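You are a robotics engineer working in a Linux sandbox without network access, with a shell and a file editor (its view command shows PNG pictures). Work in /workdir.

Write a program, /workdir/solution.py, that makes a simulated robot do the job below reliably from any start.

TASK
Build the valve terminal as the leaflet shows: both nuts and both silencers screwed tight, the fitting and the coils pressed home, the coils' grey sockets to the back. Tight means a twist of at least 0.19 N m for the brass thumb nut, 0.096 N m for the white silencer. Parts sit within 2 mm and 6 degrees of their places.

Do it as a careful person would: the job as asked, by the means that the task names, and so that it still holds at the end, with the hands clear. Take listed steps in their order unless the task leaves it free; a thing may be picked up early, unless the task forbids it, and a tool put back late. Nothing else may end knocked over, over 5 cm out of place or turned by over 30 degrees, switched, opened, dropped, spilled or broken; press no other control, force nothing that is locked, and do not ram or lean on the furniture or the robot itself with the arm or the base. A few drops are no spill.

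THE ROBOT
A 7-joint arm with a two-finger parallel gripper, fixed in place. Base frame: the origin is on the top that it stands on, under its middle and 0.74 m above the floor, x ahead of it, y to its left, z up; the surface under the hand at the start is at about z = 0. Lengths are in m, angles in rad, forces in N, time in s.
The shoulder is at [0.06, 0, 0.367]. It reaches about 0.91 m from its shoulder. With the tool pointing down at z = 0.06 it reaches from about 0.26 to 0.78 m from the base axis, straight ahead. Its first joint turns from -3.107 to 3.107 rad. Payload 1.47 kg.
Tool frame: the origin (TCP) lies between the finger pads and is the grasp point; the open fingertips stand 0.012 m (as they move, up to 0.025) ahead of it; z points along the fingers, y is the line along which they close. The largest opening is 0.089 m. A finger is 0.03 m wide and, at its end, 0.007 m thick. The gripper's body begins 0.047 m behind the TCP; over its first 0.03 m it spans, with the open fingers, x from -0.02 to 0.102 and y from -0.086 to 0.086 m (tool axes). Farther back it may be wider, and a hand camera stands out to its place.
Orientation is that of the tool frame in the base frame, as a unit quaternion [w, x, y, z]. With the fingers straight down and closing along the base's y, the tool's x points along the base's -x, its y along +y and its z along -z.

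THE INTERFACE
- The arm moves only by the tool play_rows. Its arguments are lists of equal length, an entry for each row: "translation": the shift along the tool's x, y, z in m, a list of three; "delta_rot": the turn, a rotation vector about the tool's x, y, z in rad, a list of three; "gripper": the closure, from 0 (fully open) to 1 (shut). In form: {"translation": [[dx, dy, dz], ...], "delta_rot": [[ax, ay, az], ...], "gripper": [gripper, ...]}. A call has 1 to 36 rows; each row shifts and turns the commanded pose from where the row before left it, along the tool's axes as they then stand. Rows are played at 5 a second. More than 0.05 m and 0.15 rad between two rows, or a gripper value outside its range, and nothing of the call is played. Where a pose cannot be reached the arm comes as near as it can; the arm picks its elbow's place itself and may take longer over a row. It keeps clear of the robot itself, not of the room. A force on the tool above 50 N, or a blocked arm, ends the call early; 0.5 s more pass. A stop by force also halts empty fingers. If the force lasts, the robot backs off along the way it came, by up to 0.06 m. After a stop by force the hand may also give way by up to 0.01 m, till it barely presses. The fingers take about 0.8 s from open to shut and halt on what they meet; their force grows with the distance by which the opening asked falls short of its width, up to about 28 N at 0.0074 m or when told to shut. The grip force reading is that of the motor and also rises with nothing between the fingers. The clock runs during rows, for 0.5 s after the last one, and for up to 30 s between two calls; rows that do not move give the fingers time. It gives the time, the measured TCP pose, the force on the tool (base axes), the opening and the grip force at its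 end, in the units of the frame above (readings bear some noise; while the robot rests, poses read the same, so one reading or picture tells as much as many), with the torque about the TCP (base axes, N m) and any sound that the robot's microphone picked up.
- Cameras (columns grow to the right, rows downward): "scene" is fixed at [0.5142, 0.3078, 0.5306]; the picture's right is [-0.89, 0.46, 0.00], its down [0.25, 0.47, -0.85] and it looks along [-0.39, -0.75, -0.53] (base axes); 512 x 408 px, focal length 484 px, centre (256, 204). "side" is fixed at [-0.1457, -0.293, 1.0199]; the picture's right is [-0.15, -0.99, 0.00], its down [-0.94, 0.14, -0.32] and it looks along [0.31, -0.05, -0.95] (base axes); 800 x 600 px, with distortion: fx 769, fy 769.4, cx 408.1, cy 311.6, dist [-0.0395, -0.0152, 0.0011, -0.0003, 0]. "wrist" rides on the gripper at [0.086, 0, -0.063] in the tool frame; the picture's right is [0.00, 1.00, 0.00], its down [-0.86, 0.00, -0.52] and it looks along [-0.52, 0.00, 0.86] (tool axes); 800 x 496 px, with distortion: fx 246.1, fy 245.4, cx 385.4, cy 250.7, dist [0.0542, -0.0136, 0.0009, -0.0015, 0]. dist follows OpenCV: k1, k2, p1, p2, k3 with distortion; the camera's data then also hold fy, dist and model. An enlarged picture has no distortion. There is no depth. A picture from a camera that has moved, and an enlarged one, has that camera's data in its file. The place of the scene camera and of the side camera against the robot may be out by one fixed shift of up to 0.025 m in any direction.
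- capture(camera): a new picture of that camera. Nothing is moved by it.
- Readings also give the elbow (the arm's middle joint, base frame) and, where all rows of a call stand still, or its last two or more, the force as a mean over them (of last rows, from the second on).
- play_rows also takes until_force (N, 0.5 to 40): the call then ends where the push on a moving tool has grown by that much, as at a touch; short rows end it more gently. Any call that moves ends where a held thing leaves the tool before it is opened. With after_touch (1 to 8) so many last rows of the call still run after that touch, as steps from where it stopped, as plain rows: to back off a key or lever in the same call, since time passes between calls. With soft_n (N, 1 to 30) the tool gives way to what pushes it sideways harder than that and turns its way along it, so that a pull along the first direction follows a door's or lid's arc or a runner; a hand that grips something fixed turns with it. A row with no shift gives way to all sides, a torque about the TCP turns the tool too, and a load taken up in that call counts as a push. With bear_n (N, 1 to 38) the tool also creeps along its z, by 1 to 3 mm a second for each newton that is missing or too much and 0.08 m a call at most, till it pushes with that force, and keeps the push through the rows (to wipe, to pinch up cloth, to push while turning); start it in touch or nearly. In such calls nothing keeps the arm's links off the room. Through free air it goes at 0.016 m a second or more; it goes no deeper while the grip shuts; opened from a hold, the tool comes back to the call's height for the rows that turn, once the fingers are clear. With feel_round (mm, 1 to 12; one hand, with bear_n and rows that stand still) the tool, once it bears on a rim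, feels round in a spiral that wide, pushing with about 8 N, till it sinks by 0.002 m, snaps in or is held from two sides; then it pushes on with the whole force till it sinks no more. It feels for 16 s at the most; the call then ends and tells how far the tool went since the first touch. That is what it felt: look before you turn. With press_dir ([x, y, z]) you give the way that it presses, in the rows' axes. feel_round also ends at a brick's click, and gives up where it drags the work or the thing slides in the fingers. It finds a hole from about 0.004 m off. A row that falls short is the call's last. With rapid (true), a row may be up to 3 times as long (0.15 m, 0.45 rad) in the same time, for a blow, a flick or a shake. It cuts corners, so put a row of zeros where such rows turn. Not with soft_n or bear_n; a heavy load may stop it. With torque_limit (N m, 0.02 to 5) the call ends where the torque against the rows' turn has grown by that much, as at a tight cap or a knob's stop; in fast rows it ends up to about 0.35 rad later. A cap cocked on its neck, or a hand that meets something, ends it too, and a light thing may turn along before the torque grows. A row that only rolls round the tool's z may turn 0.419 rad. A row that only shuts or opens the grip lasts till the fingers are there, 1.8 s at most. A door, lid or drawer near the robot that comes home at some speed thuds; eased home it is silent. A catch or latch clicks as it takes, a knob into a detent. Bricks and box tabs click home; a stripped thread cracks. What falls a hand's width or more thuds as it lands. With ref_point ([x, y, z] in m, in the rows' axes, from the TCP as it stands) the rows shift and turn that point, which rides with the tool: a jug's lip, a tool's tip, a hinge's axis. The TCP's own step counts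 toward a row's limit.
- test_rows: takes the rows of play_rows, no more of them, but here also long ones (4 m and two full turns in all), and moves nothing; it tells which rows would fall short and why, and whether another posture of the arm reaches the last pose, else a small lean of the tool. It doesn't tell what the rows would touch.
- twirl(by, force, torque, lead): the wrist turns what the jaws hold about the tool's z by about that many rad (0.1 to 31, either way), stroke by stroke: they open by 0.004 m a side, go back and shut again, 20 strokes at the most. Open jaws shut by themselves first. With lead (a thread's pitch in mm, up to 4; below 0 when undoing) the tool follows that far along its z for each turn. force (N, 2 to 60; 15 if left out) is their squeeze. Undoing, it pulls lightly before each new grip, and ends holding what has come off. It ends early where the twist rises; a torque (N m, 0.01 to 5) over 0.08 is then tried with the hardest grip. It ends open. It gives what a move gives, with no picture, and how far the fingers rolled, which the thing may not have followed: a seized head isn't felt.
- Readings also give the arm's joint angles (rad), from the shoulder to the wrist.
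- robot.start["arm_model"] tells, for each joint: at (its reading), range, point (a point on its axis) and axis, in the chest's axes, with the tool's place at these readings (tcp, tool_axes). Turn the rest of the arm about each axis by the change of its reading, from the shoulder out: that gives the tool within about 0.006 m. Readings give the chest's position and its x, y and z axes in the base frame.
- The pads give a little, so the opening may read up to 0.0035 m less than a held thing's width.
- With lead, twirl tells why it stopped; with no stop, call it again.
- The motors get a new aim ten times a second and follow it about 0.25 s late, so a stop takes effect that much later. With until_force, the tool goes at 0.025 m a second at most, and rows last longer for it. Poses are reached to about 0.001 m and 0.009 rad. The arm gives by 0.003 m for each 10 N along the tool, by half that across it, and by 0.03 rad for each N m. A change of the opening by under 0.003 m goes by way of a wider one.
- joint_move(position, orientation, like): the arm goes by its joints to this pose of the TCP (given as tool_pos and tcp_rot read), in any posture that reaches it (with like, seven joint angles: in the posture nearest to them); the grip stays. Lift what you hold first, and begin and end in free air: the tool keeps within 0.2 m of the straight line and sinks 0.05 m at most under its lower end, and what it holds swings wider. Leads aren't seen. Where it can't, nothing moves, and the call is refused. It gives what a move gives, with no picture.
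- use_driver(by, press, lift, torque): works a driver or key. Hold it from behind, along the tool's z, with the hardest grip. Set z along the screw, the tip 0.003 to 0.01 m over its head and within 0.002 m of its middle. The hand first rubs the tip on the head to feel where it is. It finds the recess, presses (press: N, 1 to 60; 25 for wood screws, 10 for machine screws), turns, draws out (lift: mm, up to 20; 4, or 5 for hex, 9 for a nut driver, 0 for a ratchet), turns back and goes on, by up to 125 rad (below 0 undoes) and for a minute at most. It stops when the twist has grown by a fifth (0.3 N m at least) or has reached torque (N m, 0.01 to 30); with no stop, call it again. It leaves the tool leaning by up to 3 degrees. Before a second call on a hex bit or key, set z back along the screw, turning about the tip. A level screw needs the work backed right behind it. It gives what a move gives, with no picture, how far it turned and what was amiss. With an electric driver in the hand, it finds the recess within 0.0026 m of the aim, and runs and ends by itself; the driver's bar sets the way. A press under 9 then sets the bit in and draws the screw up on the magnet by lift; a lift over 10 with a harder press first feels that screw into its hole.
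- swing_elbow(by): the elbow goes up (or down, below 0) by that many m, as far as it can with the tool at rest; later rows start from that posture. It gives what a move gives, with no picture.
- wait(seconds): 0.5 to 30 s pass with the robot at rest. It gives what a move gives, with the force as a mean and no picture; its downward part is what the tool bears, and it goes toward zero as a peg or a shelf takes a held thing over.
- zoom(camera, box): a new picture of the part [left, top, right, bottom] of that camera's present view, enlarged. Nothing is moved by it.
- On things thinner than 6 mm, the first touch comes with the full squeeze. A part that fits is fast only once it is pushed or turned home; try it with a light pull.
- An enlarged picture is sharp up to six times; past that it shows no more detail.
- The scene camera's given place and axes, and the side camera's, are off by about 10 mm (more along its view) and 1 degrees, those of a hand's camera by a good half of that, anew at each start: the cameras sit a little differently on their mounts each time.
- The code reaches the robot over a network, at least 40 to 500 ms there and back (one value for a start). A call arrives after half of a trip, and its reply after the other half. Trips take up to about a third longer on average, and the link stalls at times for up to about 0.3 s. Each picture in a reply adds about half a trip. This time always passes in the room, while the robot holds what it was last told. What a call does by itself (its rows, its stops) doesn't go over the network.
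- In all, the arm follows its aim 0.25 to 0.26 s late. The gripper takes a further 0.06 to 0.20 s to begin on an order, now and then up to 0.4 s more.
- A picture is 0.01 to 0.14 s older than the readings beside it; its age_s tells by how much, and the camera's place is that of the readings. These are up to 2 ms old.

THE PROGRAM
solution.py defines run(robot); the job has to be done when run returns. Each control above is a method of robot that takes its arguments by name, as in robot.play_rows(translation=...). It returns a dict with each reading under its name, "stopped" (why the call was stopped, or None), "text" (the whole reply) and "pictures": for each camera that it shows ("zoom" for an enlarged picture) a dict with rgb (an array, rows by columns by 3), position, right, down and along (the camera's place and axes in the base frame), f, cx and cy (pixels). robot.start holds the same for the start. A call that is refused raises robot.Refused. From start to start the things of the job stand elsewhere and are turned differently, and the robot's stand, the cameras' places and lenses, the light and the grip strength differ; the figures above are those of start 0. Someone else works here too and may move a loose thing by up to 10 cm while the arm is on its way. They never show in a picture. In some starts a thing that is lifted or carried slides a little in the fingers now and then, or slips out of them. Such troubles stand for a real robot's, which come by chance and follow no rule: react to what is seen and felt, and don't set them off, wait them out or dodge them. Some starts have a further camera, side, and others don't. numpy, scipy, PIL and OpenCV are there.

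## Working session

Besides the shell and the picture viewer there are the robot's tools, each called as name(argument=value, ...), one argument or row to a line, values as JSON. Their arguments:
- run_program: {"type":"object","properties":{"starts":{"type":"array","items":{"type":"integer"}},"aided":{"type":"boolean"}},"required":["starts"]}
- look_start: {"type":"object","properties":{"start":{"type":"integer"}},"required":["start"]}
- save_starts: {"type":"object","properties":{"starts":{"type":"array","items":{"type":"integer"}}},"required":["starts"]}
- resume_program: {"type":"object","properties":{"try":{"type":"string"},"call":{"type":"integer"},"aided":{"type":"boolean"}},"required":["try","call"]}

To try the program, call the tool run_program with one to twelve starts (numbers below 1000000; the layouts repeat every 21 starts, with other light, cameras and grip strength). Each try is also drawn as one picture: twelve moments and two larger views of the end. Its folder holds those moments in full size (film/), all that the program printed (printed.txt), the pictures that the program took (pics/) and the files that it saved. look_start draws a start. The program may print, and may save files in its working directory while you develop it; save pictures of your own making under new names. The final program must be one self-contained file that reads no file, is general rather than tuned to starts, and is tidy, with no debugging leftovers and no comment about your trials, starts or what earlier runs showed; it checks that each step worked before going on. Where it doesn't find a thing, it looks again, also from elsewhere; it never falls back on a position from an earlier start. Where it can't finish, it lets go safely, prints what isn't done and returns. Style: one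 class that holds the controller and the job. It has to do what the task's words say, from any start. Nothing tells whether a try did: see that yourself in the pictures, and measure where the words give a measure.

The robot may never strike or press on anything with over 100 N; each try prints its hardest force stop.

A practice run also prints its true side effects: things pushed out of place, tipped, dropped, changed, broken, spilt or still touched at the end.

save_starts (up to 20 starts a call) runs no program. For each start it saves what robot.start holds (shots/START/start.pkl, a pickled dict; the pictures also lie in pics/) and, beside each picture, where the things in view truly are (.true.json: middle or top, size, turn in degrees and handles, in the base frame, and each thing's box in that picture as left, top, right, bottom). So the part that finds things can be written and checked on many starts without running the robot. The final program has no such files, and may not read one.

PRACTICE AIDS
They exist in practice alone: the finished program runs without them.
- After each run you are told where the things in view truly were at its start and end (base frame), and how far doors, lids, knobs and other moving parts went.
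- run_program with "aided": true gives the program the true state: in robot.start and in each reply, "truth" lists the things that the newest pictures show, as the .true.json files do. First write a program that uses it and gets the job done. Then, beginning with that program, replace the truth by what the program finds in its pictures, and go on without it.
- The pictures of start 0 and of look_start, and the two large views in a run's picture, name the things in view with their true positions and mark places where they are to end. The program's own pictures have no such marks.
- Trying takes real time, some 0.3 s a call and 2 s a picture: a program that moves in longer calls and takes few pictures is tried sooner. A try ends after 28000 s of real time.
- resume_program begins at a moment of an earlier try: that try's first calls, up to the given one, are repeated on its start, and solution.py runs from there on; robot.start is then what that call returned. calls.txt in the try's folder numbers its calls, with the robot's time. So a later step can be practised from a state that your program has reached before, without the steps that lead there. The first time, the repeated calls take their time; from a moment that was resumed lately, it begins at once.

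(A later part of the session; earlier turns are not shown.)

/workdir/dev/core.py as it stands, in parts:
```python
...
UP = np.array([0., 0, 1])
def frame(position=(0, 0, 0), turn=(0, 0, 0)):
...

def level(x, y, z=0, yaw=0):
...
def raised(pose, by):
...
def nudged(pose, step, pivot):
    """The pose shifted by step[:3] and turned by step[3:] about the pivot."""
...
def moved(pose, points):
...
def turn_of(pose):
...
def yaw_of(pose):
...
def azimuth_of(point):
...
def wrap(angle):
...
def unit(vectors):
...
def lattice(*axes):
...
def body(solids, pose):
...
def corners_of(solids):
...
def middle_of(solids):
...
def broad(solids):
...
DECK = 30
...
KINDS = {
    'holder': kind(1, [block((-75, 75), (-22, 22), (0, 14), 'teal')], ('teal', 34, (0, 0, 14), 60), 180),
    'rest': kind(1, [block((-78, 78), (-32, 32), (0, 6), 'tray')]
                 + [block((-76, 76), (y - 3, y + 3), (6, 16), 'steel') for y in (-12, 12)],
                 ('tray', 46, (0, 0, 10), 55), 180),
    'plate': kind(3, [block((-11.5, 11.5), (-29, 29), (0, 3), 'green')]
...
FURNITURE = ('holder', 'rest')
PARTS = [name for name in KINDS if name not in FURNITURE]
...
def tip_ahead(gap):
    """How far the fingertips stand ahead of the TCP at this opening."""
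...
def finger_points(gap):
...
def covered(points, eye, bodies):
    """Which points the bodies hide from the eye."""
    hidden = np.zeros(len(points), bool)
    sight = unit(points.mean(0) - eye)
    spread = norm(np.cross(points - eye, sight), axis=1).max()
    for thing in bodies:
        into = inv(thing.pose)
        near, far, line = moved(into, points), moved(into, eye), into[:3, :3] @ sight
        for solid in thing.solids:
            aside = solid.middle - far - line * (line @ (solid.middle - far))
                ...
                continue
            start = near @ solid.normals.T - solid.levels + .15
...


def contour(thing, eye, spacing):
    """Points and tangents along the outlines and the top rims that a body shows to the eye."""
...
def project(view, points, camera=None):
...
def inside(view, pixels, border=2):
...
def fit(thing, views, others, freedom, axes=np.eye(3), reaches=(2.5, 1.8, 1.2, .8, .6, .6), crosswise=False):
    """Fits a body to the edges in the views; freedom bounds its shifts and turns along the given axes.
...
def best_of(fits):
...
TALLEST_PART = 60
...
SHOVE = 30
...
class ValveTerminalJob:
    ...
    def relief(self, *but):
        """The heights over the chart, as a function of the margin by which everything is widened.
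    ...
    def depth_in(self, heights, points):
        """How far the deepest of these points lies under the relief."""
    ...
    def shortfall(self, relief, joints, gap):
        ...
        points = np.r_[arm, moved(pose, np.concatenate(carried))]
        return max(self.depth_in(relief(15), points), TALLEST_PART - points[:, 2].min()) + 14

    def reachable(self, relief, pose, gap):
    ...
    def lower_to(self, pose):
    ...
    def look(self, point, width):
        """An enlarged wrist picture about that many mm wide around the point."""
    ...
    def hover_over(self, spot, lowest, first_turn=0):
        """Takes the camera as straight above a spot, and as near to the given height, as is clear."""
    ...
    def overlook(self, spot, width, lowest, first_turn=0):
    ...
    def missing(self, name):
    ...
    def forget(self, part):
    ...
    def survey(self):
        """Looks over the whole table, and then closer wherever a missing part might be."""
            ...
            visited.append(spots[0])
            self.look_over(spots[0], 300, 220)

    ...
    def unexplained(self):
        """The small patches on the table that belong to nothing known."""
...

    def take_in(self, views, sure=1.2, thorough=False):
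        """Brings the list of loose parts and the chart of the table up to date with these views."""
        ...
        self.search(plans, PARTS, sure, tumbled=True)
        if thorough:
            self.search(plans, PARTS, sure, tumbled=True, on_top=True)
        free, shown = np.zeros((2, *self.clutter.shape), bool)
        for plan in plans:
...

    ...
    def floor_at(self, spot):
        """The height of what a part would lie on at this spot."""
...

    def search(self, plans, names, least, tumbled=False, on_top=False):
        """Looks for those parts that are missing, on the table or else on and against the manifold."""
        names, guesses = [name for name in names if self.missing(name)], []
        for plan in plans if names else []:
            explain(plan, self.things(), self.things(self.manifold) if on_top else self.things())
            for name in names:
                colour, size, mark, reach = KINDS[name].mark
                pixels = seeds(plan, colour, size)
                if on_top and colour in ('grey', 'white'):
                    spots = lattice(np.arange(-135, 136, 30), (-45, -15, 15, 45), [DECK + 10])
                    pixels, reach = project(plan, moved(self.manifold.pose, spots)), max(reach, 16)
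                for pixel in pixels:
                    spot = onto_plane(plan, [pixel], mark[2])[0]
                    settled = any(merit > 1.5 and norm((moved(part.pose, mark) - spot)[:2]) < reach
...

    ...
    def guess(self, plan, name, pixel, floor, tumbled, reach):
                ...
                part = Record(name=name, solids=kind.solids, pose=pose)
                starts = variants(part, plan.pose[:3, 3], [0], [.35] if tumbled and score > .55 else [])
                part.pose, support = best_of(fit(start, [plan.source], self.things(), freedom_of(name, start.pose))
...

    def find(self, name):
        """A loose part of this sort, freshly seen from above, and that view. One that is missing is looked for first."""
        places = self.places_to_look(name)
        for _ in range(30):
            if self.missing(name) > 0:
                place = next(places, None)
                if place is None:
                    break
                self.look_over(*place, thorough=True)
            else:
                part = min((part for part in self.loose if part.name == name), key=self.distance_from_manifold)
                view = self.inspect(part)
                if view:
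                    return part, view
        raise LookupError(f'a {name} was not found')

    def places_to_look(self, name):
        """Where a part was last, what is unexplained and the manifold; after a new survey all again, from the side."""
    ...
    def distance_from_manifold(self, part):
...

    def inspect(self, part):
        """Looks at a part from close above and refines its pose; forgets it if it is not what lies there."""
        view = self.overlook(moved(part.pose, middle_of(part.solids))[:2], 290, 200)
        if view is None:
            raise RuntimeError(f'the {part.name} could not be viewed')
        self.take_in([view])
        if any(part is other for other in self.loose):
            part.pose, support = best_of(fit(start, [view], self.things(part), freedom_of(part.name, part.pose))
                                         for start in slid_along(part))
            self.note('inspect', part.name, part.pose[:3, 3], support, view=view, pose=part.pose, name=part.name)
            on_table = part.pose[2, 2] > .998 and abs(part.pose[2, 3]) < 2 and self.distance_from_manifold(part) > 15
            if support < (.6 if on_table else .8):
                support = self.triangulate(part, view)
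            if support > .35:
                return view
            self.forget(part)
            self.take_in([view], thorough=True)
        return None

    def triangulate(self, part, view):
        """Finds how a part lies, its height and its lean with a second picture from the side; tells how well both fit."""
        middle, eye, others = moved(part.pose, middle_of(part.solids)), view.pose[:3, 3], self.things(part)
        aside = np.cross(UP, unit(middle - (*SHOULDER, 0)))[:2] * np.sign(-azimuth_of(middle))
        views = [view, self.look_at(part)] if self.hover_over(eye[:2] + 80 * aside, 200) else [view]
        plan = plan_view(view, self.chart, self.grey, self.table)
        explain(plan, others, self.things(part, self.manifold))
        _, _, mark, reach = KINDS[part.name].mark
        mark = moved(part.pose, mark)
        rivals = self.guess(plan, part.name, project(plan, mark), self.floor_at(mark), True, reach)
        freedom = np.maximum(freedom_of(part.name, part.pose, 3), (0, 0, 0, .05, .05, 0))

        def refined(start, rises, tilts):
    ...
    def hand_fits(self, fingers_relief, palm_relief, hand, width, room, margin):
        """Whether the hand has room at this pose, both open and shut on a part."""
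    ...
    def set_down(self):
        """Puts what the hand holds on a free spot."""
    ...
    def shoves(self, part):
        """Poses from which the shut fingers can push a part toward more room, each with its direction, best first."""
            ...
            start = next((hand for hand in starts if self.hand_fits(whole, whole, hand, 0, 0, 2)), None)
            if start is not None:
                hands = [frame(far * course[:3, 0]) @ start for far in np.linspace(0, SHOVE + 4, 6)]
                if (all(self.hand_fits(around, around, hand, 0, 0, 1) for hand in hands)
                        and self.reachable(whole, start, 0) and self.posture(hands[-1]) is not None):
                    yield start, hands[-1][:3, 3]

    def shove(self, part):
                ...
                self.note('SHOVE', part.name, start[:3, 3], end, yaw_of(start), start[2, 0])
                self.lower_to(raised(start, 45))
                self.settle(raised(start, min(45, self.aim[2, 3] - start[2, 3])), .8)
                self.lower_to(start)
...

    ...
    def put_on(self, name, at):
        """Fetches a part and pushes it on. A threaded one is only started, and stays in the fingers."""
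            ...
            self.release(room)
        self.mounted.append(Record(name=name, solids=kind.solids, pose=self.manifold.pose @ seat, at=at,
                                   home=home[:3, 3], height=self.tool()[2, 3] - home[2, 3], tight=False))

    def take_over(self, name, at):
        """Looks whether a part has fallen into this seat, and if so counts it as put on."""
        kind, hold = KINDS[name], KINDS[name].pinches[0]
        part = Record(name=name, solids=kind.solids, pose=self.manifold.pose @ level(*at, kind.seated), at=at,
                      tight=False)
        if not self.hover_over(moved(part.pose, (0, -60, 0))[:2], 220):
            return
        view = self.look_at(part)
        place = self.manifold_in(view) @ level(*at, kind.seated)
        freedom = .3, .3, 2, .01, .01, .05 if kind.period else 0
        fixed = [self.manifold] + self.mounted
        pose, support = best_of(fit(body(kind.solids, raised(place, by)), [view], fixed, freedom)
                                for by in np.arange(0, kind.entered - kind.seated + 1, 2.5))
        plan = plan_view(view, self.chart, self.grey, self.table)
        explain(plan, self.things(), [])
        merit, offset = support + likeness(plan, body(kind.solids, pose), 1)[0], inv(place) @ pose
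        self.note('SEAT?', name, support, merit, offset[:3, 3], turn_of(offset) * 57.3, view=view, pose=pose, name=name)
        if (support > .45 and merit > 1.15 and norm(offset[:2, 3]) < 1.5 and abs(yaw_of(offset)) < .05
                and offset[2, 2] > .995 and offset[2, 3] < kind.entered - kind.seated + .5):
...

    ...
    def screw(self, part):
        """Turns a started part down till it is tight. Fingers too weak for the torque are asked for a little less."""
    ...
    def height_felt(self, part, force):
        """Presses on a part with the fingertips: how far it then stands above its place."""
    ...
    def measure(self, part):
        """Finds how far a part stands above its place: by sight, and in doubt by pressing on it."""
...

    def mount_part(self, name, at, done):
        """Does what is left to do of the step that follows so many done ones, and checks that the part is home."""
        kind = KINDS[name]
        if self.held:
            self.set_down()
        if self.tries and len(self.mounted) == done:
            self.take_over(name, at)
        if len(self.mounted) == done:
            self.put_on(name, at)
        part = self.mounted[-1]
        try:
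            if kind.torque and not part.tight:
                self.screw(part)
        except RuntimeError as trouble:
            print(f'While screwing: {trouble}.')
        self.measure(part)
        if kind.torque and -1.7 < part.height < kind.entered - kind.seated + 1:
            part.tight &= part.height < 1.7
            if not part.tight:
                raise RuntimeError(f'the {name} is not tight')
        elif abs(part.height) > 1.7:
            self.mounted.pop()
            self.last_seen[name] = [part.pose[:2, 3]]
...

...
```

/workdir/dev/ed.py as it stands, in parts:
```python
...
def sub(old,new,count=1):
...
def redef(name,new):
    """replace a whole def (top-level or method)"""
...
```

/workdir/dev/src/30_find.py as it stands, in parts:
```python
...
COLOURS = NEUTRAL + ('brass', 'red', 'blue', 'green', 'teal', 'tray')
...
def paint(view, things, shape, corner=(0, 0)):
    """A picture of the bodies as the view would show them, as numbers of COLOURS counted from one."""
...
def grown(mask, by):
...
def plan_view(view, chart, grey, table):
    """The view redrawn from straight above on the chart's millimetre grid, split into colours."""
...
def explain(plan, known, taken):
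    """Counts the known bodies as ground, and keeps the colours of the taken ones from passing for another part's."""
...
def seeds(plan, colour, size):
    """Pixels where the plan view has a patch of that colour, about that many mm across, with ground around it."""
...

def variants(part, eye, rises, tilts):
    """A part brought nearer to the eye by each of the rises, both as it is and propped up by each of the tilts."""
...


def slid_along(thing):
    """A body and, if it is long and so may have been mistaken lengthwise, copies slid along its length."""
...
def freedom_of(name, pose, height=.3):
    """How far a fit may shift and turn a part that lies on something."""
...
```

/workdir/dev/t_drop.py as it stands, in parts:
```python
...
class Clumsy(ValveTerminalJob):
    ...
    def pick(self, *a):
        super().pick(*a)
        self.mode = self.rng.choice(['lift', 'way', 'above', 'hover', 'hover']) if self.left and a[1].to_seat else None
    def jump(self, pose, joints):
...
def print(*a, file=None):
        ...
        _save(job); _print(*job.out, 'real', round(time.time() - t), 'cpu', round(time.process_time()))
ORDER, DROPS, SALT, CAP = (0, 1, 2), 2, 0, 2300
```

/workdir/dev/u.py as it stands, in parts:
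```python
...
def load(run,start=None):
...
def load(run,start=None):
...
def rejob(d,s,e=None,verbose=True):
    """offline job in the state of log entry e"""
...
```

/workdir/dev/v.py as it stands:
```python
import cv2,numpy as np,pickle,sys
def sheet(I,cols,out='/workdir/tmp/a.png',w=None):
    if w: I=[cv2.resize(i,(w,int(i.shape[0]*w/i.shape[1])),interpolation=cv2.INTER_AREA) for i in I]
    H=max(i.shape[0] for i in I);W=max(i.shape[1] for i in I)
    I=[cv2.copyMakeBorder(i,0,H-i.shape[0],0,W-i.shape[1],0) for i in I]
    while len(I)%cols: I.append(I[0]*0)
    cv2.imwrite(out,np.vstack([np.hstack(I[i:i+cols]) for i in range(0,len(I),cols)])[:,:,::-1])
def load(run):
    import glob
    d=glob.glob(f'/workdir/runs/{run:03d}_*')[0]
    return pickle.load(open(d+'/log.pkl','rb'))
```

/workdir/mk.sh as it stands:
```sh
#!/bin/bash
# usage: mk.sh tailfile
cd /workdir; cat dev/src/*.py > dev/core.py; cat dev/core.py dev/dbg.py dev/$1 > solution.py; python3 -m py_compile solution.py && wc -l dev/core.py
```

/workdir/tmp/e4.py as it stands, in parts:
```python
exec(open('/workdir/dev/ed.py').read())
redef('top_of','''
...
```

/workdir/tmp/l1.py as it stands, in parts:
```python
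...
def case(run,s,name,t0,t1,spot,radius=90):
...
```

View /workdir/tmp/a.png

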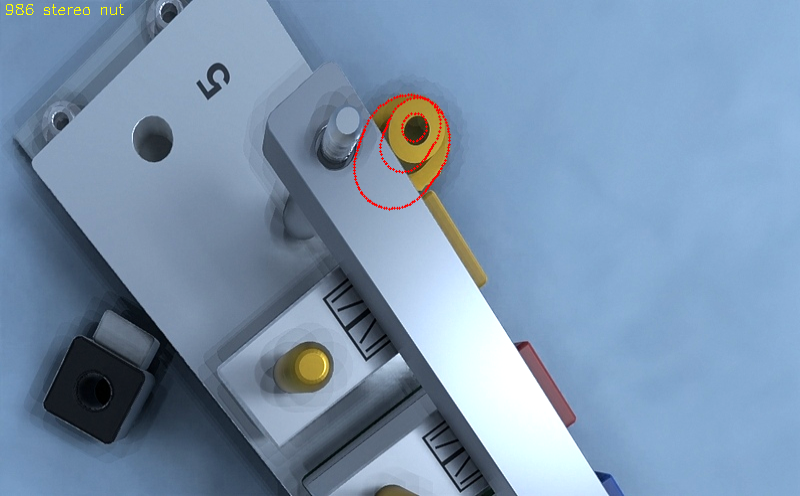

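```bash
cd /workdir; cat > dev/src/33_pose.py <<'E'


# Finding a part that may lie any way

BEARINGS, RIM_POINTS, FACE_POINTS = 8, 40, 24
SIGHTS = np.array([(np.cos(2.4 * turn) * np.cos(rise), np.sin(2.4 * turn) * np.cos(rise), np.sin(rise))
                   for turn, rise in enumerate(np.arcsin(np.linspace(-.994, .994, 160)))])


def evenly(weights, count):
    """That many indices, spread evenly by these weights."""
    sums = np.cumsum(weights)
    return np.searchsorted(sums, (np.arange(count) + .5) / count * sums[-1])


@lru_cache(maxsize=None)
def aspects(name):
    """How a part looks from each of SIGHTS: points on its rim, on its face and along the rim; colours; weights."""
    part = body(KINDS[name].solids, frame(-middle_of(KINDS[name].solids)))
    shapes, colours, weights = [], [], []
    for sight in SIGHTS:
        eye = 250 * sight
        view = Record(pose=frame(eye, unit(np.cross(sight, UP)) * np.arccos(-sight[2])), focal=250, centre=100)
        points, tangents = contour(part, eye, 1)
        shown = ~covered(points, eye, [part]) & (np.abs(tangents @ sight) < .9)
        labels = paint(view, [part], (200, 200)).ravel()
        pixels = np.argsort(labels, kind='stable')[(labels == 0).sum():]
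        rim, face = evenly(shown, RIM_POINTS), pixels[evenly(np.bincount(labels)[labels[pixels]] ** -.4, FACE_POINTS)]
        spots = moved(view.pose, np.c_[face % 200 - 100, face // 200 - 100, np.full(FACE_POINTS, 250)])
        shapes.append(np.r_[points[rim], spots, points[rim] + tangents[rim]].T)
        colours.append(BEARINGS + labels[face] - 1)
        weights.append([shown.sum() / RIM_POINTS] * RIM_POINTS + [.15 * len(pixels) / FACE_POINTS] * FACE_POINTS)
    return Record(shapes=np.float32(shapes), colours=np.array(colours), weights=np.float32(weights))


def evidence(plan, known):
    """What an edge of each bearing and each colour would explain at each pixel, beyond what the known bodies do.

    Gives these layers as a function of the blur.
    """
    eye, drawn = plan.pose[:3, 3], np.zeros_like(plan.valid)
    tints = np.float32([plan.ground] + [plan.tints[name] for name in COLOURS]) / 255
    gains = tints[1:] - np.take_along_axis(tints, paint(plan, known, drawn.shape)[None], 0)
    points = np.concatenate([contour(thing, eye, 1)[0] for thing in known])
    points = points[inside(plan, project(plan, points))]
    columns, rows = np.int32(project(plan, points[~covered(points, eye, known)]) + .5).T
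    drawn[rows, columns] = True
    heeded = ~grown(drawn, 1) & ~grown(~plan.valid, 2)
    across, down = (cv2.Sobel(plan.shades, cv2.CV_32F, *order) * 125 for order in ((1, 0), (0, 1)))
    edges = heeded & (cv2.Canny(np.int16(across), np.int16(down), 14, 28, L2gradient=True) > 0)
    bearings = np.angle(-((across + 1j * down) ** 2).sum(2))
    distances = np.array([cv2.distanceTransform(np.uint8(~edges | (np.cos(bearings - bearing) < .7)), cv2.DIST_L2, 3)
                          for bearing in np.arange(BEARINGS) * 2 * np.pi / BEARINGS])

    @lru_cache(maxsize=None)
    def layers(blur):
        lines = [near - .15 - .7 * cv2.GaussianBlur(near, (0, 0), 12) for near in np.exp(-.5 * (distances / blur) ** 2)]
        patches = [cv2.GaussianBlur(gain, (0, 0), .6 * blur) for gain in gains]
        return np.pad(np.r_[lines * heeded, patches * plan.valid], ((0, 0), (1, 1), (1, 1)))

    return layers


def merits(name, middles, turns, plans, blur):
    """The share of a part that is borne out at each place of its middle with each rotation, the worst view aside."""
    looks, count = aspects(name), RIM_POINTS + FACE_POINTS
    sums = np.zeros((len(plans), len(middles)))
    for (index, plan), first in product(enumerate(plans), range(0, len(middles), 500)):
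        some, layers, axes = np.s_[first:first + 500], plan.layers(blur), plan.pose[:3, :3]
        offsets = middles[some] - plan.pose[:3, 3]
        aspect = (np.einsum('nij,ni->nj', turns[some], offsets) @ SIGHTS.T).argmin(1)
        points = np.float32(axes.T @ turns[some]) @ looks.shapes[aspect] + np.float32(offsets @ axes)[:, :, None]
        x, y = (points[:, k] * np.float32(plan.focal) / points[:, 2] + np.float32(plan.centre[k] + 1.5) for k in (0, 1))
        bearings = np.arctan2(y[:, count:] - y[:, :RIM_POINTS], x[:, count:] - x[:, :RIM_POINTS]) / np.pi + 1
        layer = np.c_[np.int32(bearings * BEARINGS + .5) % BEARINGS, looks.colours[aspect]]
        rows, columns = (np.int32(np.clip(at[:, :count], 0, size - 1)) for at, size in zip((y, x), layers.shape[1:]))
        sums[index, some] = (layers[layer, rows, columns] * looks.weights[aspect]).sum(1)
    return np.sort(sums, 0)[int(len(plans) > 2):].mean(0) / looks.weights.sum(1).mean()


def depth_inside(points, things):
    """How deep each point lies in the table or in the bulk of a body; below zero it is about that far from them."""
    depths = -points[..., 2]
    for thing in things:
        local = moved(inv(thing.pose), points)
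        for solid in broad(thing.solids):
            faces = np.r_[:len(solid.levels) - 2:3 if len(solid.levels) > 6 else 1, -2, -1]
            depths = np.maximum(depths, (solid.levels[faces] - local @ solid.normals[faces].T).min(-1))
    return depths


def likely_poses(name, plans, spot, radius, things, chance):
    """The different poses near a spot in which a part would explain most, bred from many chance ones; best first."""
    solids = KINDS[name].solids
    middle, half = middle_of(solids), np.ptp(corners_of(solids), axis=0) / 2
    probes = np.concatenate([solid.corners[::len(solid.corners) // 8] for solid in broad(solids)]) - middle
    strides = np.r_[1, 1, 2, 1.5 / np.sqrt(half @ half - half ** 2)]
    middles = np.r_[spot, 55] + chance.uniform(-1, 1, (40 * radius ** 2 + 80000, 3)) * (radius, radius, 55)
    clearance = -np.concatenate([depth_inside(some, things) for some in np.array_split(middles, 40)])
    middles = middles[(clearance > half.min() - 2) & (clearance < min(half.max(), 25) + 12)]
    turns = Rotation.from_quat(chance.normal(size=(len(middles), 4))).as_matrix()
    scores = merits(name, middles, turns, plans, 4)
    for kept, blur in ((3000, 4), (1500, 4), (800, 4), (500, 2.5), (300, 2.5), (200, 2.5), (120, 1.3), (80, 1.3)):
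        best = np.argsort(-scores)[:kept]
        middles, turns = middles[best], turns[best]
        scores = merits(name, middles, turns, plans, blur)
        for _ in range(min(40, 25000 // kept)):
            steps = chance.normal(0, blur * chance.uniform(.2, 1.3, (kept, 1)) * (chance.random((kept, 6)) < .6))
            steps *= strides
            trial = middles + steps[:, :3], turns @ Rotation.from_rotvec(steps[:, 3:]).as_matrix()
            tried = merits(name, *trial, plans, blur)
            better = tried > scores
            middles[better], turns[better], scores[better] = trial[0][better], trial[1][better], tried[better]
        sunk = depth_inside(middles[:, None] + probes @ turns.transpose(0, 2, 1), things).max(1)
        scores -= .05 * np.abs(scores) * np.clip(sunk - blur, 0, 15)
    clouds = []
    for index in np.argsort(-scores):
        pose = frame(middles[index], turn_of(turns[index])) @ frame(-middle)
        cloud = moved(pose, corners_of(solids))
        if all(other.query(cloud)[0].max() > 2.5 for other in clouds):
            clouds.append(cKDTree(cloud))
            yield pose


def weighed(name, pose, plans, things):
    """Fits a part from this pose on, both freely and standing upright. Gives each pose with its merit and how sure it is."""
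    solids = KINDS[name].solids
    middle, corners = moved(pose, middle_of(solids)), corners_of(broad(solids))
    views = sorted(((covered(moved(pose, corners), plan.pose[:3, 3], things + [plan.source.fingers]).mean(), plan.source)
                    for plan in plans), key=lambda pair: pair[0])
    views = [view for rank, (hidden, view) in enumerate(views) if rank < 2 or hidden < .4]
    starts = [(pose, .1)]
    if pose[2, 2] > .985:
        starts.append((level(*middle, yaw_of(pose)) @ frame(-middle_of(solids)), 0))
    for start, lean in starts:
        freedom = 3, 3, 3, lean, lean, .1 if lean or KINDS[name].period else 0
        pose, support = best_of(fit(slid, views, things, freedom) for slid in slid_along(body(solids, start))[:5])
        share = merits(name, moved(pose, [middle_of(solids)]), pose[None, :3, :3], plans, 1.3)[0]
        merit = 1.5 * share - .06 * max(depth_inside(moved(pose, corners), things).max() - 1.5, 0) + .07 * (not lean)
        yield pose, merit + support, merit + min(support, .7)
E
python3 - <<'E'
exec(open('/workdir/dev/ed.py').read())
sub("""    hidden = np.zeros(len(points), bool)
    sight =""","""    hidden = np.zeros(len(points), bool)
    if not len(points):
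        return hidden
    sight =""")
redef('variants','''
def leanings(part, tilt):
    """A part as it is, and propped up by this tilt in each of the ways it might be."""
    middle, axes = moved(part.pose, middle_of(part.solids)), part.pose[:3, :3].T
    hinges = axes[np.argsort(np.abs(axes[:, 2]))[:2]]
    if not KINDS[part.name].period and axes[2, 2] ** 2 < .75:
        hinges = [unit(np.cross(UP, axes[2]))]
    turns = [np.zeros(3)] + [hinge * side for hinge, side in product(hinges, (tilt, -tilt))]
    return [body(part.solids, nudged(part.pose, np.r_[0, 0, 0, turn], middle)) for turn in turns]
''')
sub("starts = variants(part, plan.pose[:3, 3], [0], [.35] if tumbled and score > .55 else [])","starts = leanings(part, .35) if tumbled and score > .55 else [part]")
redef('look_over','''
    def look_over(self, spot, width, height):
        view = self.overlook(spot, width, height)
        if view:
            self.take_in([view])
''')
sub("def take_in(self, views, sure=1.2, thorough=False):","def take_in(self, views, sure=1.2):")
sub("""        if thorough:
            self.search(plans, PARTS, sure, tumbled=True, on_top=True)
""","")
sub("def search(self, plans, names, least, tumbled=False, on_top=False):","def search(self, plans, names, least, tumbled=False):")
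sub('"""Looks for those parts that are missing, on the table or else on and against the manifold."""','"""Looks by their colours for those parts that are missing."""')
sub("explain(plan, self.things(), self.things(self.manifold) if on_top else self.things())","explain(plan, self.things(), self.things())")
sub("""                pixels = seeds(plan, colour, size)
                if on_top and colour in ('grey', 'white'):
                    spots = lattice(np.arange(-135, 136, 30), (-45, -15, 15, 45), [DECK + 10])
                    pixels, reach = project(plan, moved(self.manifold.pose, spots)), max(reach, 16)
                for pixel in pixels:
""","""                for pixel in seeds(plan, colour, size):
""")
redef('find','''
    def find(self, name):
        """A loose part of this sort, freshly seen from above, and that view. One that is missing is sought first."""
        search = self.seek(name)
        for _ in range(60):
            if self.missing(name) > 0:
                found = next(search, False)
                if found is False:
                    break
            else:
                part = min((part for part in self.loose if part.name == name), key=self.distance_from_manifold)
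                view = self.inspect(part)
                found = view and (part, view)
            if found:
                return found
        raise LookupError(f'a {name} was not found')
''')
redef('places_to_look','''
    def seek(self, name):
        """Looks for a missing part in one place after another, first where it was last.

        Yields after each look: the part and a view of it if it has been made out from all sides, or else None.
        """
        lasts = self.last_seen.get(name, [self.manifold.pose[:2, 3]])

        def nearest_first(spots, within=np.inf):
            return sorted((spot for spot in spots if norm(spot - lasts[-1]) < within),
                          key=lambda spot: norm(spot - lasts[-1]))[:6]

        halves = [moved(self.manifold.pose, (x, 0, 0))[:2] for x in (-65, 65)]
        for spot in lasts:
            yield self.look_over(spot, 480, 320)
        for spot in nearest_first(halves, 220):
            yield self.make_out(name, spot, 100, 1.1)
        for spot in nearest_first(self.unexplained(), 250):
            yield self.look_over(spot, 300, 220)
        yield self.survey()
        for spot in nearest_first(self.unexplained()):
            yield self.make_out(name, spot, 60, 1.05)
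        for spot in nearest_first(halves + [thing.pose[:2, 3] for thing in self.loose if thing.name in FURNITURE]):
            yield self.make_out(name, spot, 110, 1 - .02 * self.tries)
''')
redef('inspect','''
    def inspect(self, part):
        """Looks at a part from close above and refines its pose; forgets it if it is not what lies there."""
        spot = moved(part.pose, middle_of(part.solids))[:2]
        view = self.overlook(spot, 290, 200)
        if view is None:
            raise RuntimeError(f'the {part.name} could not be viewed')
        self.take_in([view])
        if not any(part is other for other in self.loose):
            return None
        part.pose, support = best_of(fit(start, [view], self.things(part), freedom_of(part.name, part.pose))
                                     for start in slid_along(part))
        self.note('inspect', part.name, part.pose[:3, 3], support, view=view, pose=part.pose, name=part.name)
        plain = part.pose[2, 2] > .998 and self.distance_from_manifold(part) > 15
        if plain and support > (.6 if abs(part.pose[2, 3]) < 2 else .8):
            return view
        part.pose, sure = self.pose_from_all_sides(part.name, view, spot, 45, part)
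        if sure > .85:
            return view
        self.forget(part)
        return None

    def make_out(self, name, spot, radius, least):
        """A part near this spot that may lie any way, and a view of it from above; None unless it is that sure."""
        view = self.overlook(spot, 190 + 2 * radius, 200)
        pose, sure = self.pose_from_all_sides(name, view, spot, radius) if view else (None, 0)
        if sure < least:
            return None
        self.loose.append(Record(name=name, solids=KINDS[name].solids, pose=pose))
        return self.loose[-1], view
''')
redef('triangulate','''
    def pose_from_all_sides(self, name, view, spot, radius, *rivals):
        """Adds three views to one from above. Gives the best pose of a part near the spot and how sure it is."""
        views = [view]
        for turn in (1.9, 0, -1.9):
            bearing = azimuth_of(spot) + turn + .04 * self.tries
            if self.hover_over(moved(level(*spot, 0, bearing), (-85, 0, 0))[:2], 200, turn):
                views.append(self.look(np.r_[spot, DECK], 190 + 2 * radius))
        things = [thing for thing in self.things(*rivals)
                  if thing is self.manifold or norm(thing.pose[:2, 3] - spot) < radius + 200]
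        plans = [plan_view(view, self.chart, self.grey, self.table) for view in views]
        for plan in plans:
            plan.layers = evidence(plan, things)
        poses = [*islice(likely_poses(name, plans, spot, radius, things, self.chance), 8)]
        pose, _, sure = best_of(result for pose in poses + [rival.pose for rival in rivals]
                                for result in weighed(name, pose, plans, things))
        lowest = min(moved(pose, corners_of(KINDS[name].solids)), key=lambda corner: corner[2])
        afloat = min(lowest[2], lowest[2] - self.floor_at(lowest), key=abs)
        if abs(afloat) < (2 if pose[2, 2] > .998 else 3):
            sight = unit(lowest - view.pose[:3, 3])
            pose = frame(-afloat * sight / sight[2]) @ pose
        for k, one in enumerate(views): self.note('side', view=one, pose=pose, name=name)
        self.note('LOCATE', name, moved(pose, middle_of(KINDS[name].solids)), np.degrees(np.arccos(min(pose[2, 2], 1))), sure, afloat, len(views), radius, spot=spot, radius=radius, pose=pose, name=name, count=len(views), rivals=[rival.pose for rival in rivals], truth=self.reading.get('truth'))
        return pose, sure
''')
sub("""        return max(self.depth_in(relief(15), points), TALLEST_PART - points[:, 2].min()) + 14
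""","""        unseen = TALLEST_PART * (2 if not self.held and any(map(self.missing, PARTS)) else 1)
        return max(self.depth_in(relief(15), points), unseen - points[:, 2].min()) + 14
""")
redef('take_over','''
    def take_over(self, name, at):
        """Looks whether a part already sits in this seat, and if so counts it as put on."""
        kind, hold = KINDS[name], KINDS[name].pinches[0]
        part, view = self.find(name)
        seat = self.manifold.pose @ level(*at, kind.seated)
        offset = inv(seat) @ part.pose
        twist = kind.period and abs(wrap(yaw_of(offset) * 2 * np.pi / kind.period)) * kind.period / 2 / np.pi
        self.note('SEAT?', name, offset[:3, 3], twist * 57.3, offset[2, 2])
        if (norm(offset[:2, 3]) < 1.8 and twist < .075 and offset[2, 2] > .998
                and offset[2, 3] < kind.entered - kind.seated + 1):
            self.forget(part)
            part.pose, part.height, part.tight = seat, max(offset[2, 3], 0), False
            part.home = seat[:3, 3] + UP * (hold.point[2] - hold.bite + tip_ahead(hold.width))
            self.mounted.append(part)
            if not kind.torque:
                self.height_felt(part, 32 if kind.snaps else 10)
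''')
redef('mount_part','''
    def mount_part(self, name, at, done):
        """Does the step that follows so many done ones and checks it. What an earlier try left is looked at anew."""
        kind = KINDS[name]
        if self.held:
            self.set_down()
        if len(self.mounted) > done:
            part = self.mounted.pop()
            self.loose.append(Record(name=name, solids=part.solids, pose=raised(part.pose, max(part.height, 0))))
        if self.tries:
            self.take_over(name, at)
        if len(self.mounted) == done:
            self.put_on(name, at)
        part = self.mounted[-1]
        if kind.torque:
            self.screw(part)
        self.measure(part)
        if abs(part.height) > 1.7:
            raise RuntimeError(f'the {name} is not home')
        if kind.torque and not part.tight:
            raise RuntimeError(f'the {name} is not tight')
''')
sub("pose=self.manifold.pose @ seat, at=at,\n                                   home=","pose=self.manifold.pose @ seat,\n                                   home=")
# shove must really meet the part, and not be repeated
sub("""            if start is not None:
                hands = [frame(far * course[:3, 0]) @ start for far in np.linspace(0, SHOVE + 4, 6)]
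                if (all(self.hand_fits(around, around, hand, 0, 0, 1) for hand in hands)
""","""            if start is not None and all(norm(start - hand) > 6 for hand in self.failed_grasps):
                hands = [frame(far * course[:3, 0]) @ start for far in np.linspace(0, SHOVE + 4, 6)]
                met = depth_inside(np.concatenate([moved(hand, finger_points(0)) for hand in hands[1:4]]), [part])
                if (met.max() > min(2.5, (high - low) / 4)
                        and all(self.hand_fits(around, around, hand, 0, 0, 1) for hand in hands)
""")
sub("""                self.lower_to(raised(start, 45))
""","""                self.failed_grasps.append(start)
                self.lower_to(raised(start, 45))
""")
E
grep -n "thorough\|on_top\|triangulate\|variants\|\.at\b\|stereo" dev/src/*.py; python3 - <<'E'
exec(open('/workdir/dev/u.py').read())
d=load(27,13); e=[e for e in d['log'] if e['tag'][0]=='stereo' and e['clock']>980][0]; j=rejob(d,13,e)
part=[p for p in j.loose if p.name=='nut'][0]; t=time.time(); M=inv(j.manifold.pose)
for st,end in islice(j.shoves(part),5): print(moved(M@st,(0,0,24.4)),moved(M,end)-moved(M,st[:3,3]),yaw_of(M@st),st[2,0],time.time()-t)
E
```

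```text
[ 41.09 -61.12  19.23] [32.84 -8.81  0.  ] 1.3088269716858554 0.0 6.609875679016113
[ 41.09 -61.12  19.23] [32.84 -8.81  0.  ] -1.832765681903938 0.0 6.626317024230957
[ 40.55 -66.84   4.81] [34.   -0.01  0.  ] -1.5709662941047888 0.0 7.270011901855469
[ 40.55 -66.84  10.43] [34.   -0.01  0.  ] 1.5706263594850045 0.0 7.8563854694366455
[ 40.55 -66.84  10.43] [34.   -0.01  0.  ] -1.5709662941047888 0.0 7.872883319854736
```

```bash
cd /workdir; python3 - <<'E'
s=open('dev/t_drop.py').read()
s=s.replace("self.rng.choice(['lift', 'way', 'above', 'hover', 'hover'])","self.rng.choice(MODES)")
s=s.replace("ORDER, DROPS, SALT, CAP = (0, 1, 2), 2, 0, 2300","ORDER, DROPS, SALT, CAP = (0, 1, 2), 2, 1, 2400\nMODES = ['way', 'above', 'above', 'above', 'hover']")
open('dev/t_drop.py','w').write(s)
E
rm -rf tmp/grp/*; ./mk.sh t_drop.py
cat > tmp/s1.py <<'E'
exec(open('/workdir/tmp/l1.py').read().split("if __name__")[0])
j,V=case(27,9,'blue valve',276,400,(440,188)); it=iter(V[1:]+V[:1]); j.hover_over=lambda *a:True; j.look=lambda *a:next(it); j.reading={}
t=time.time(); print(j.pose_from_all_sides('blue valve',V[0],np.array([420.,200]),100),time.time()-t)
E
python3 tmp/s1.py
```

```text
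1946 dev/core.py
27 9 blue valve [(352, array([  7.77,  16.57, 347.28])), (387, array([-81.13,   6.94, 237.2 ])), (390, array([ 78.36,   8.19, 237.49]))]
(array([[  0.4 ,   0.05,   0.92, 414.05],
       [ -0.03,   1.  ,  -0.04, 189.97],
       [ -0.92,  -0.01,   0.4 ,  40.83],
       [  0.  ,   0.  ,   0.  ,   1.  ]]), np.float64(1.3514150901518356)) 13.74849820137024
```

run_program(
  starts=[1,3,10,12,15,19],
  aided=true,
)

```text
start 1: the program did not end by itself; ended at 944 s after 501 calls; force stops 0; side effects: none; picture: runs/028_start1/film.png
truly, at the start (base frame, m): green seal plate middle [0.252, 0.132, 0.018], turned -42.0 degrees; blue valve middle [0.351, 0.205, 0.029], turned -54.0 degrees; green seal plate middle [0.292, 0.096, 0.018], turned -42.0 degrees; red valve middle [0.249, -0.115, 0.029], turned -158.0 degrees; green seal plate middle [0.332, 0.06, 0.018], turned -42.0 degrees; yellow valve middle [0.443, -0.283, 0.029], turned 97.0 degrees; clamp bar middle [0.509, 0.01, 0.006], turned 166.0 degrees; black solenoid coil middle [0.691, -0.144, 0.013], turned -33.0 degrees; black solenoid coil middle [0.789, -0.318, 0.013], turned -31.0 degrees; black solenoid coil middle [0.7, -0.227, 0.013], turned 176.0 degrees; brass thumb nut middle [0.78, -0.207, 0.011], turned 23.0 degrees; brass thumb nut middle [0.469, -0.442, 0.011], turned -5.0 degrees; white silencer middle [0.611, -0.128, 0.022], turned 144.0 degrees; white silencer middle [0.51, -0.249, 0.022], turned 103.0 degrees; blue supply fitting middle [0.835, -0.276, 0.014], turned 49.0 degrees; seal rest middle [0.292, 0.096, 0.008], turned -42.0 degrees
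truly, at the end (base frame, m): green seal plate middle [0.481, -0.128, 0.032], turned -45.0 degrees; blue valve middle [0.427, -0.074, 0.062], turned -45.0 degrees; green seal plate middle [0.455, -0.1, 0.032], turned -45.0 degrees; red valve middle [0.454, -0.1, 0.062], turned -45.0 degrees; green seal plate middle [0.427, -0.074, 0.032], turned -45.0 degrees; yellow valve middle [0.482, -0.127, 0.062], turned -45.0 degrees; clamp bar middle [0.454, -0.103, 0.071], turned 135.0 degrees; black solenoid coil middle [0.691, -0.144, 0.013], turned -33.0 degrees; black solenoid coil middle [0.789, -0.318, 0.013], turned -31.0 degrees; black solenoid coil middle [0.7, -0.227, 0.013], turned 176.0 degrees; brass thumb nut middle [0.78, -0.207, 0.011], turned 23.0 degrees; brass thumb nut middle [0.469, -0.442, 0.011], turned -5.0 degrees; white silencer middle [0.611, -0.128, 0.022], turned 144.0 degrees; white silencer middle [0.51, -0.249, 0.022], turned 103.0 degrees; blue supply fitting middle [0.421, -0.038, 0.035], turned -41.0 degrees; seal rest middle [0.292, 0.096, 0.008], turned -42.0 degrees

start 3: the program ran to its end; ended at 2791 s after 1406 calls; force stops 0; side effects: none; picture: runs/028_start3/film.png
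truly, at the start (base frame, m): green seal plate middle [0.373, 0.14, 0.018], turned -33.0 degrees; blue valve middle [0.407, -0.204, 0.029], turned 34.0 degrees; green seal plate middle [0.418, 0.11, 0.018], turned -33.0 degrees; red valve middle [0.301, 0.074, 0.029], turned -142.0 degrees; green seal plate middle [0.463, 0.081, 0.018], turned -33.0 degrees; yellow valve middle [0.324, -0.17, 0.029], turned -55.0 degrees; clamp bar middle [0.263, -0.059, 0.006], turned -103.0 degrees; black solenoid coil middle [0.755, -0.342, 0.013], turned 7.0 degrees; black solenoid coil middle [0.621, -0.095, 0.013], turned -176.0 degrees; black solenoid coil middle [0.653, -0.222, 0.013], turned 88.0 degrees; brass thumb nut middle [0.744, -0.24, 0.011], turned -122.0 degrees; brass thumb nut middle [0.52, -0.487, 0.011], turned -169.0 degrees; white silencer middle [0.568, -0.252, 0.026], turned 142.0 degrees; white silencer middle [0.579, -0.159, 0.022], turned -56.0 degrees; blue supply fitting middle [0.492, -0.264, 0.014], turned 74.0 degrees; seal rest middle [0.418, 0.11, 0.008], turned -33.0 degrees
truly, at the end (base frame, m): green seal plate middle [0.517, -0.162, 0.032], turned -45.0 degrees; blue valve middle [0.463, -0.109, 0.062], turned -45.0 degrees; green seal plate middle [0.49, -0.136, 0.032], turned -45.0 degrees; red valve middle [0.489, -0.136, 0.062], turned -45.0 degrees; green seal plate middle [0.463, -0.109, 0.032], turned -45.0 degrees; yellow valve middle [0.517, -0.162, 0.062], turned -45.0 degrees; clamp bar middle [0.48, -0.144, 0.069], turned -45.0 degrees; black solenoid coil middle [0.755, -0.342, 0.013], turned 7.0 degrees; black solenoid coil middle [0.621, -0.095, 0.013], turned -176.0 degrees; black solenoid coil middle [0.653, -0.222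, 0.013], turned 88.0 degrees; brass thumb nut middle [0.434, -0.098, 0.086], turned -139.0 degrees; brass thumb nut middle [0.478, 0.408, 0.013], turned -150.0 degrees; white silencer middle [0.669, -0.163, 0.01], turned -53.0 degrees; white silencer middle [0.579, -0.159, 0.022], turned -56.0 degrees; blue supply fitting middle [0.456, -0.073, 0.035], turned 141.0 degrees; seal rest middle [0.418, 0.11, 0.008], turned -33.0 degrees
CAP
nut:ok/1 real 2401 cpu 630

start 10: the program did not end by itself; ended at 695 s after 391 calls; force stops 0; side effects: none; picture: runs/028_start10/film.png
truly, at the start (base frame, m): green seal plate middle [0.272, 0.143, 0.018], turned -73.0 degrees; blue valve middle [0.275, 0.291, 0.029], turned -149.0 degrees; green seal plate middle [0.288, 0.091, 0.018], turned -73.0 degrees; red valve middle [0.252, -0.149, 0.029], turned -15.0 degrees; green seal plate middle [0.304, 0.039, 0.018], turned -73.0 degrees; yellow valve middle [0.341, -0.103, 0.029], turned 40.0 degrees; clamp bar middle [0.418, 0.125, 0.006], turned 132.0 degrees; black solenoid coil middle [0.516, -0.027, 0.013], turned 73.0 degrees; black solenoid coil middle [0.646, -0.198, 0.013], turned -61.0 degrees; black solenoid coil middle [0.478, -0.277, 0.013], turned 111.0 degrees; brass thumb nut middle [0.809, -0.073, 0.011], turned 147.0 degrees; brass thumb nut middle [0.488, -0.363, 0.011], turned -154.0 degrees; white silencer middle [0.727, -0.368, 0.022], turned -36.0 degrees; white silencer middle [0.678, -0.093, 0.022], turned 177.0 degrees; blue supply fitting middle [0.645, -0.128, 0.014], turned 16.0 degrees; leaflet middle [0.656, 0.144, 0.133], turned -45.0 degrees
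truly, at the end (base frame, m): green seal plate middle [0.481, -0.127, 0.032], turned 135.0 degrees; blue valve middle [0.428, -0.074, 0.062], turned -45.0 degrees; green seal plate middle [0.454, -0.1, 0.032], turned 135.0 degrees; red valve middle [0.454, -0.101, 0.062], turned -45.0 degrees; green seal plate middle [0.427, -0.074, 0.032], turned -45.0 degrees; yellow valve middle [0.481, -0.127, 0.062], turned -45.0 degrees; clamp bar middle [0.445, -0.11, 0.069], turned 135.0 degrees; black solenoid coil middle [0.516, -0.027, 0.013], turned 73.0 degrees; black solenoid coil middle [0.646, -0.198, 0.013], turned -61.0 degrees; black solenoid coil middle [0.478, -0.277, 0.013], turned 111.0 degrees; brass thumb nut middle [0.809, -0.073, 0.011], turned 147.0 degrees; brass thumb nut middle [0.791, -0.606, 0.009], turned 115.0 degrees; white silencer middle [0.727, -0.368, 0.022], turned -36.0 degrees; white silencer middle [0.678, -0.093, 0.022], turned 177.0 degrees; blue supply fitting middle [0.421, -0.038, 0.035], turned 61.0 degrees; leaflet middle [0.656, 0.144, 0.133], turned -45.0 degrees

start 12: the program ran to its end; ended at 1439 s after 737 calls; force stops 0; side effects: none; picture: runs/028_start12/film.png
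truly, at the start (base frame, m): green seal plate middle [0.21, 0.053, 0.018], turned -33.0 degrees; blue valve middle [0.515, -0.08, 0.029], turned -151.0 degrees; green seal plate middle [0.255, 0.023, 0.018], turned -33.0 degrees; red valve middle [0.357, 0.228, 0.029], turned 106.0 degrees; green seal plate middle [0.3, -0.007, 0.018], turned -33.0 degrees; yellow valve middle [0.415, 0.007, 0.029], turned -171.0 degrees; clamp bar middle [0.593, -0.204, 0.006], turned -26.0 degrees; black solenoid coil middle [0.413, -0.279, 0.013], turned 69.0 degrees; black solenoid coil middle [0.471, -0.461, 0.013], turned 44.0 degrees; black solenoid coil middle [0.665, -0.542, 0.013], turned 45.0 degrees; brass thumb nut middle [0.73, -0.284, 0.011], turned 164.0 degrees; brass thumb nut middle [0.635, -0.487, 0.011], turned -168.0 degrees; white silencer middle [0.382, -0.222, 0.022], turned -152.0 degrees; white silencer middle [0.372, -0.341, 0.022], turned 47.0 degrees; blue supply fitting middle [0.653, -0.154, 0.014], turned -25.0 degrees; seal rest middle [0.255, 0.023, 0.008], turned -33.0 degrees
truly, at the end (base frame, m): green seal plate middle [0.481, -0.198, 0.032], turned -46.0 degrees; blue valve middle [0.516, -0.079, 0.029], turned -150.0 degrees; green seal plate middle [0.455, -0.171, 0.032], turned 135.0 degrees; red valve middle [0.357, 0.228, 0.029], turned 106.0 degrees; green seal plate middle [0.428, -0.145, 0.032], turned -45.0 degrees; yellow valve middle [0.415, 0.007, 0.029], turned -171.0 degrees; clamp bar middle [0.593, -0.204, 0.006], turned -26.0 degrees; black solenoid coil middle [0.413, -0.279, 0.013], turned 68.0 degrees; black solenoid coil middle [0.471, -0.461, 0.013], turned 44.0 degrees; black solenoid coil middle [0.665,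 -0.542, 0.013], turned 45.0 degrees; brass thumb nut middle [0.73, -0.284, 0.011], turned 164.0 degrees; brass thumb nut middle [0.635, -0.487, 0.011], turned -168.0 degrees; white silencer middle [0.532, -0.241, 0.045], turned -74.0 degrees; white silencer middle [0.385, -0.094, 0.045], turned 71.0 degrees; blue supply fitting middle [0.421, -0.108, 0.035], turned -1.0 degrees; fitting holder middle [0.614, -0.373, 0.007], turned -45.0 degrees
fitting:ok/1 silencer:ok/3 silencer:ok/3 plate:ok/1 plate:ok/3 plate:ok/1 real 1107 cpu 194

start 15: the program ran to its end; ended at 2745 s after 998 calls; force stops 0; side effects: none; picture: runs/028_start15/film.png
truly, at the start (base frame, m): green seal plate middle [0.228, 0.194, 0.018], turned -56.0 degrees; blue valve middle [0.365, 0.082, 0.029], turned 131.0 degrees; green seal plate middle [0.258, 0.15, 0.018], turned -56.0 degrees; red valve middle [0.218, -0.184, 0.029], turned -163.0 degrees; green seal plate middle [0.288, 0.105, 0.018], turned -56.0 degrees; yellow valve middle [0.29, -0.144, 0.029], turned 174.0 degrees; clamp bar middle [0.483, -0.005, 0.006], turned 122.0 degrees; black solenoid coil middle [0.483, -0.135, 0.013], turned 45.0 degrees; black solenoid coil middle [0.411, -0.052, 0.013], turned 76.0 degrees; black solenoid coil middle [0.405, -0.423, 0.013], turned 114.0 degrees; brass thumb nut middle [0.301, -0.228, 0.011], turned -49.0 degrees; brass thumb nut middle [0.35, -0.292, 0.011], turned -7.0 degrees; white silencer middle [0.768, -0.182, 0.022], turned -58.0 degrees; white silencer middle [0.551, -0.211, 0.022], turned -42.0 degrees; blue supply fitting middle [0.574, -0.125, 0.014], turned -15.0 degrees; leaflet middle [0.568, 0.139, 0.133], turned -46.0 degrees
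truly, at the end (base frame, m): green seal plate middle [0.228, 0.194, 0.018], turned -56.0 degrees; blue valve middle [0.365, 0.082, 0.029], turned 131.0 degrees; green seal plate middle [0.366, -0.074, 0.038], turned 135.0 degrees; red valve middle [0.218, -0.184, 0.029], turned -163.0 degrees; green seal plate middle [0.259, -0.329, 0.002], turned 32.0 degrees; yellow valve middle [0.29, -0.144, 0.029], turned 174.0 degrees; clamp bar middle [0.483, -0.005, 0.006], turned 122.0 degrees; black solenoid coil middle [0.482, -0.134, 0.013], turned 45.0 degrees; black solenoid coil middle [0.409, -0.05, 0.013], turned 76.0 degrees; black solenoid coil middle [0.405, -0.423, 0.013], turned 114.0 degrees; brass thumb nut middle [0.301, -0.228, 0.011], turned -49.0 degrees; brass thumb nut middle [0.35, -0.292, 0.011], turned -7.0 degrees; white silencer middle [0.461, -0.17, 0.045], turned 83.0 degrees; white silencer middle [0.314, -0.023, 0.045], turned 13.0 degrees; blue supply fitting middle [0.35, -0.038, 0.035], turned 41.0 degrees; leaflet middle [0.568, 0.139, 0.133], turned -46.0 degrees
CAP
fitting:ok/2 silencer:ok/2 silencer:ok/2 real 2402 cpu 903

start 19: the program ran to its end; ended at 2822 s after 1472 calls; force stops 0; side effects: none; picture: runs/028_start19/film.png
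truly, at the start (base frame, m): green seal plate middle [0.329, 0.113, 0.018], turned -44.0 degrees; blue valve middle [0.323, -0.215, 0.029], turned -42.0 degrees; green seal plate middle [0.367, 0.075, 0.018], turned -44.0 degrees; red valve middle [0.307, 0.265, 0.029], turned 83.0 degrees; green seal plate middle [0.406, 0.037, 0.018], turned -44.0 degrees; yellow valve middle [0.206, 0.052, 0.029], turned 173.0 degrees; clamp bar middle [0.51, -0.042, 0.006], turned -56.0 degrees; black solenoid coil middle [0.635, -0.17, 0.013], turned 4.0 degrees; black solenoid coil middle [0.511, -0.127, 0.013], turned -23.0 degrees; black solenoid coil middle [0.72, -0.149, 0.013], turned 6.0 degrees; brass thumb nut middle [0.709, -0.358, 0.011], turned -75.0 degrees; brass thumb nut middle [0.381, -0.228, 0.011], turned -82.0 degrees; white silencer middle [0.74, -0.304, 0.022], turned 17.0 degrees; white silencer middle [0.676, -0.441, 0.022], turned 165.0 degrees; blue supply fitting middle [0.645, -0.226, 0.014], turned 95.0 degrees; leaflet middle [0.584, 0.103, 0.133], turned -47.0 degrees
truly, at the end (base frame, m): green seal plate middle [0.446, -0.162, 0.032], turned -46.0 degrees; blue valve middle [0.392, -0.109, 0.062], turned -45.0 degrees; green seal plate middle [0.419, -0.136, 0.032], turned -44.0 degrees; red valve middle [0.419, -0.136, 0.062], turned -46.0 degrees; green seal plate middle [0.392, -0.109, 0.032], turned -45.0 degrees; yellow valve middle [0.445, -0.163, 0.062], turned -45.0 degrees; clamp bar middle [0.38, -0.398, 0.006], turned 116.0 degrees; black solenoid coil middle [0.635, -0.17, 0.013], turned 4.0 degrees; black solenoid coil middle [0.521, -0.117, 0.013], turned -39.0 degrees; black solenoid coil middle [0.72, -0.149, 0.013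], turned 6.0 degrees; brass thumb nut middle [0.709, -0.358, 0.011], turned -75.0 degrees; brass thumb nut middle [0.381, -0.228, 0.011], turned -82.0 degrees; white silencer middle [0.74, -0.304, 0.022], turned 17.0 degrees; white silencer middle [0.676, -0.441, 0.022], turned 165.0 degrees; blue supply fitting middle [0.386, -0.073, 0.035], turned 85.0 degrees; fitting holder middle [0.578, -0.337, 0.007], turned -45.0 degrees
CAP
blue valve:ok/1 red valve:ok/2 yellow valve:ok/2 real 2409 cpu 701
```

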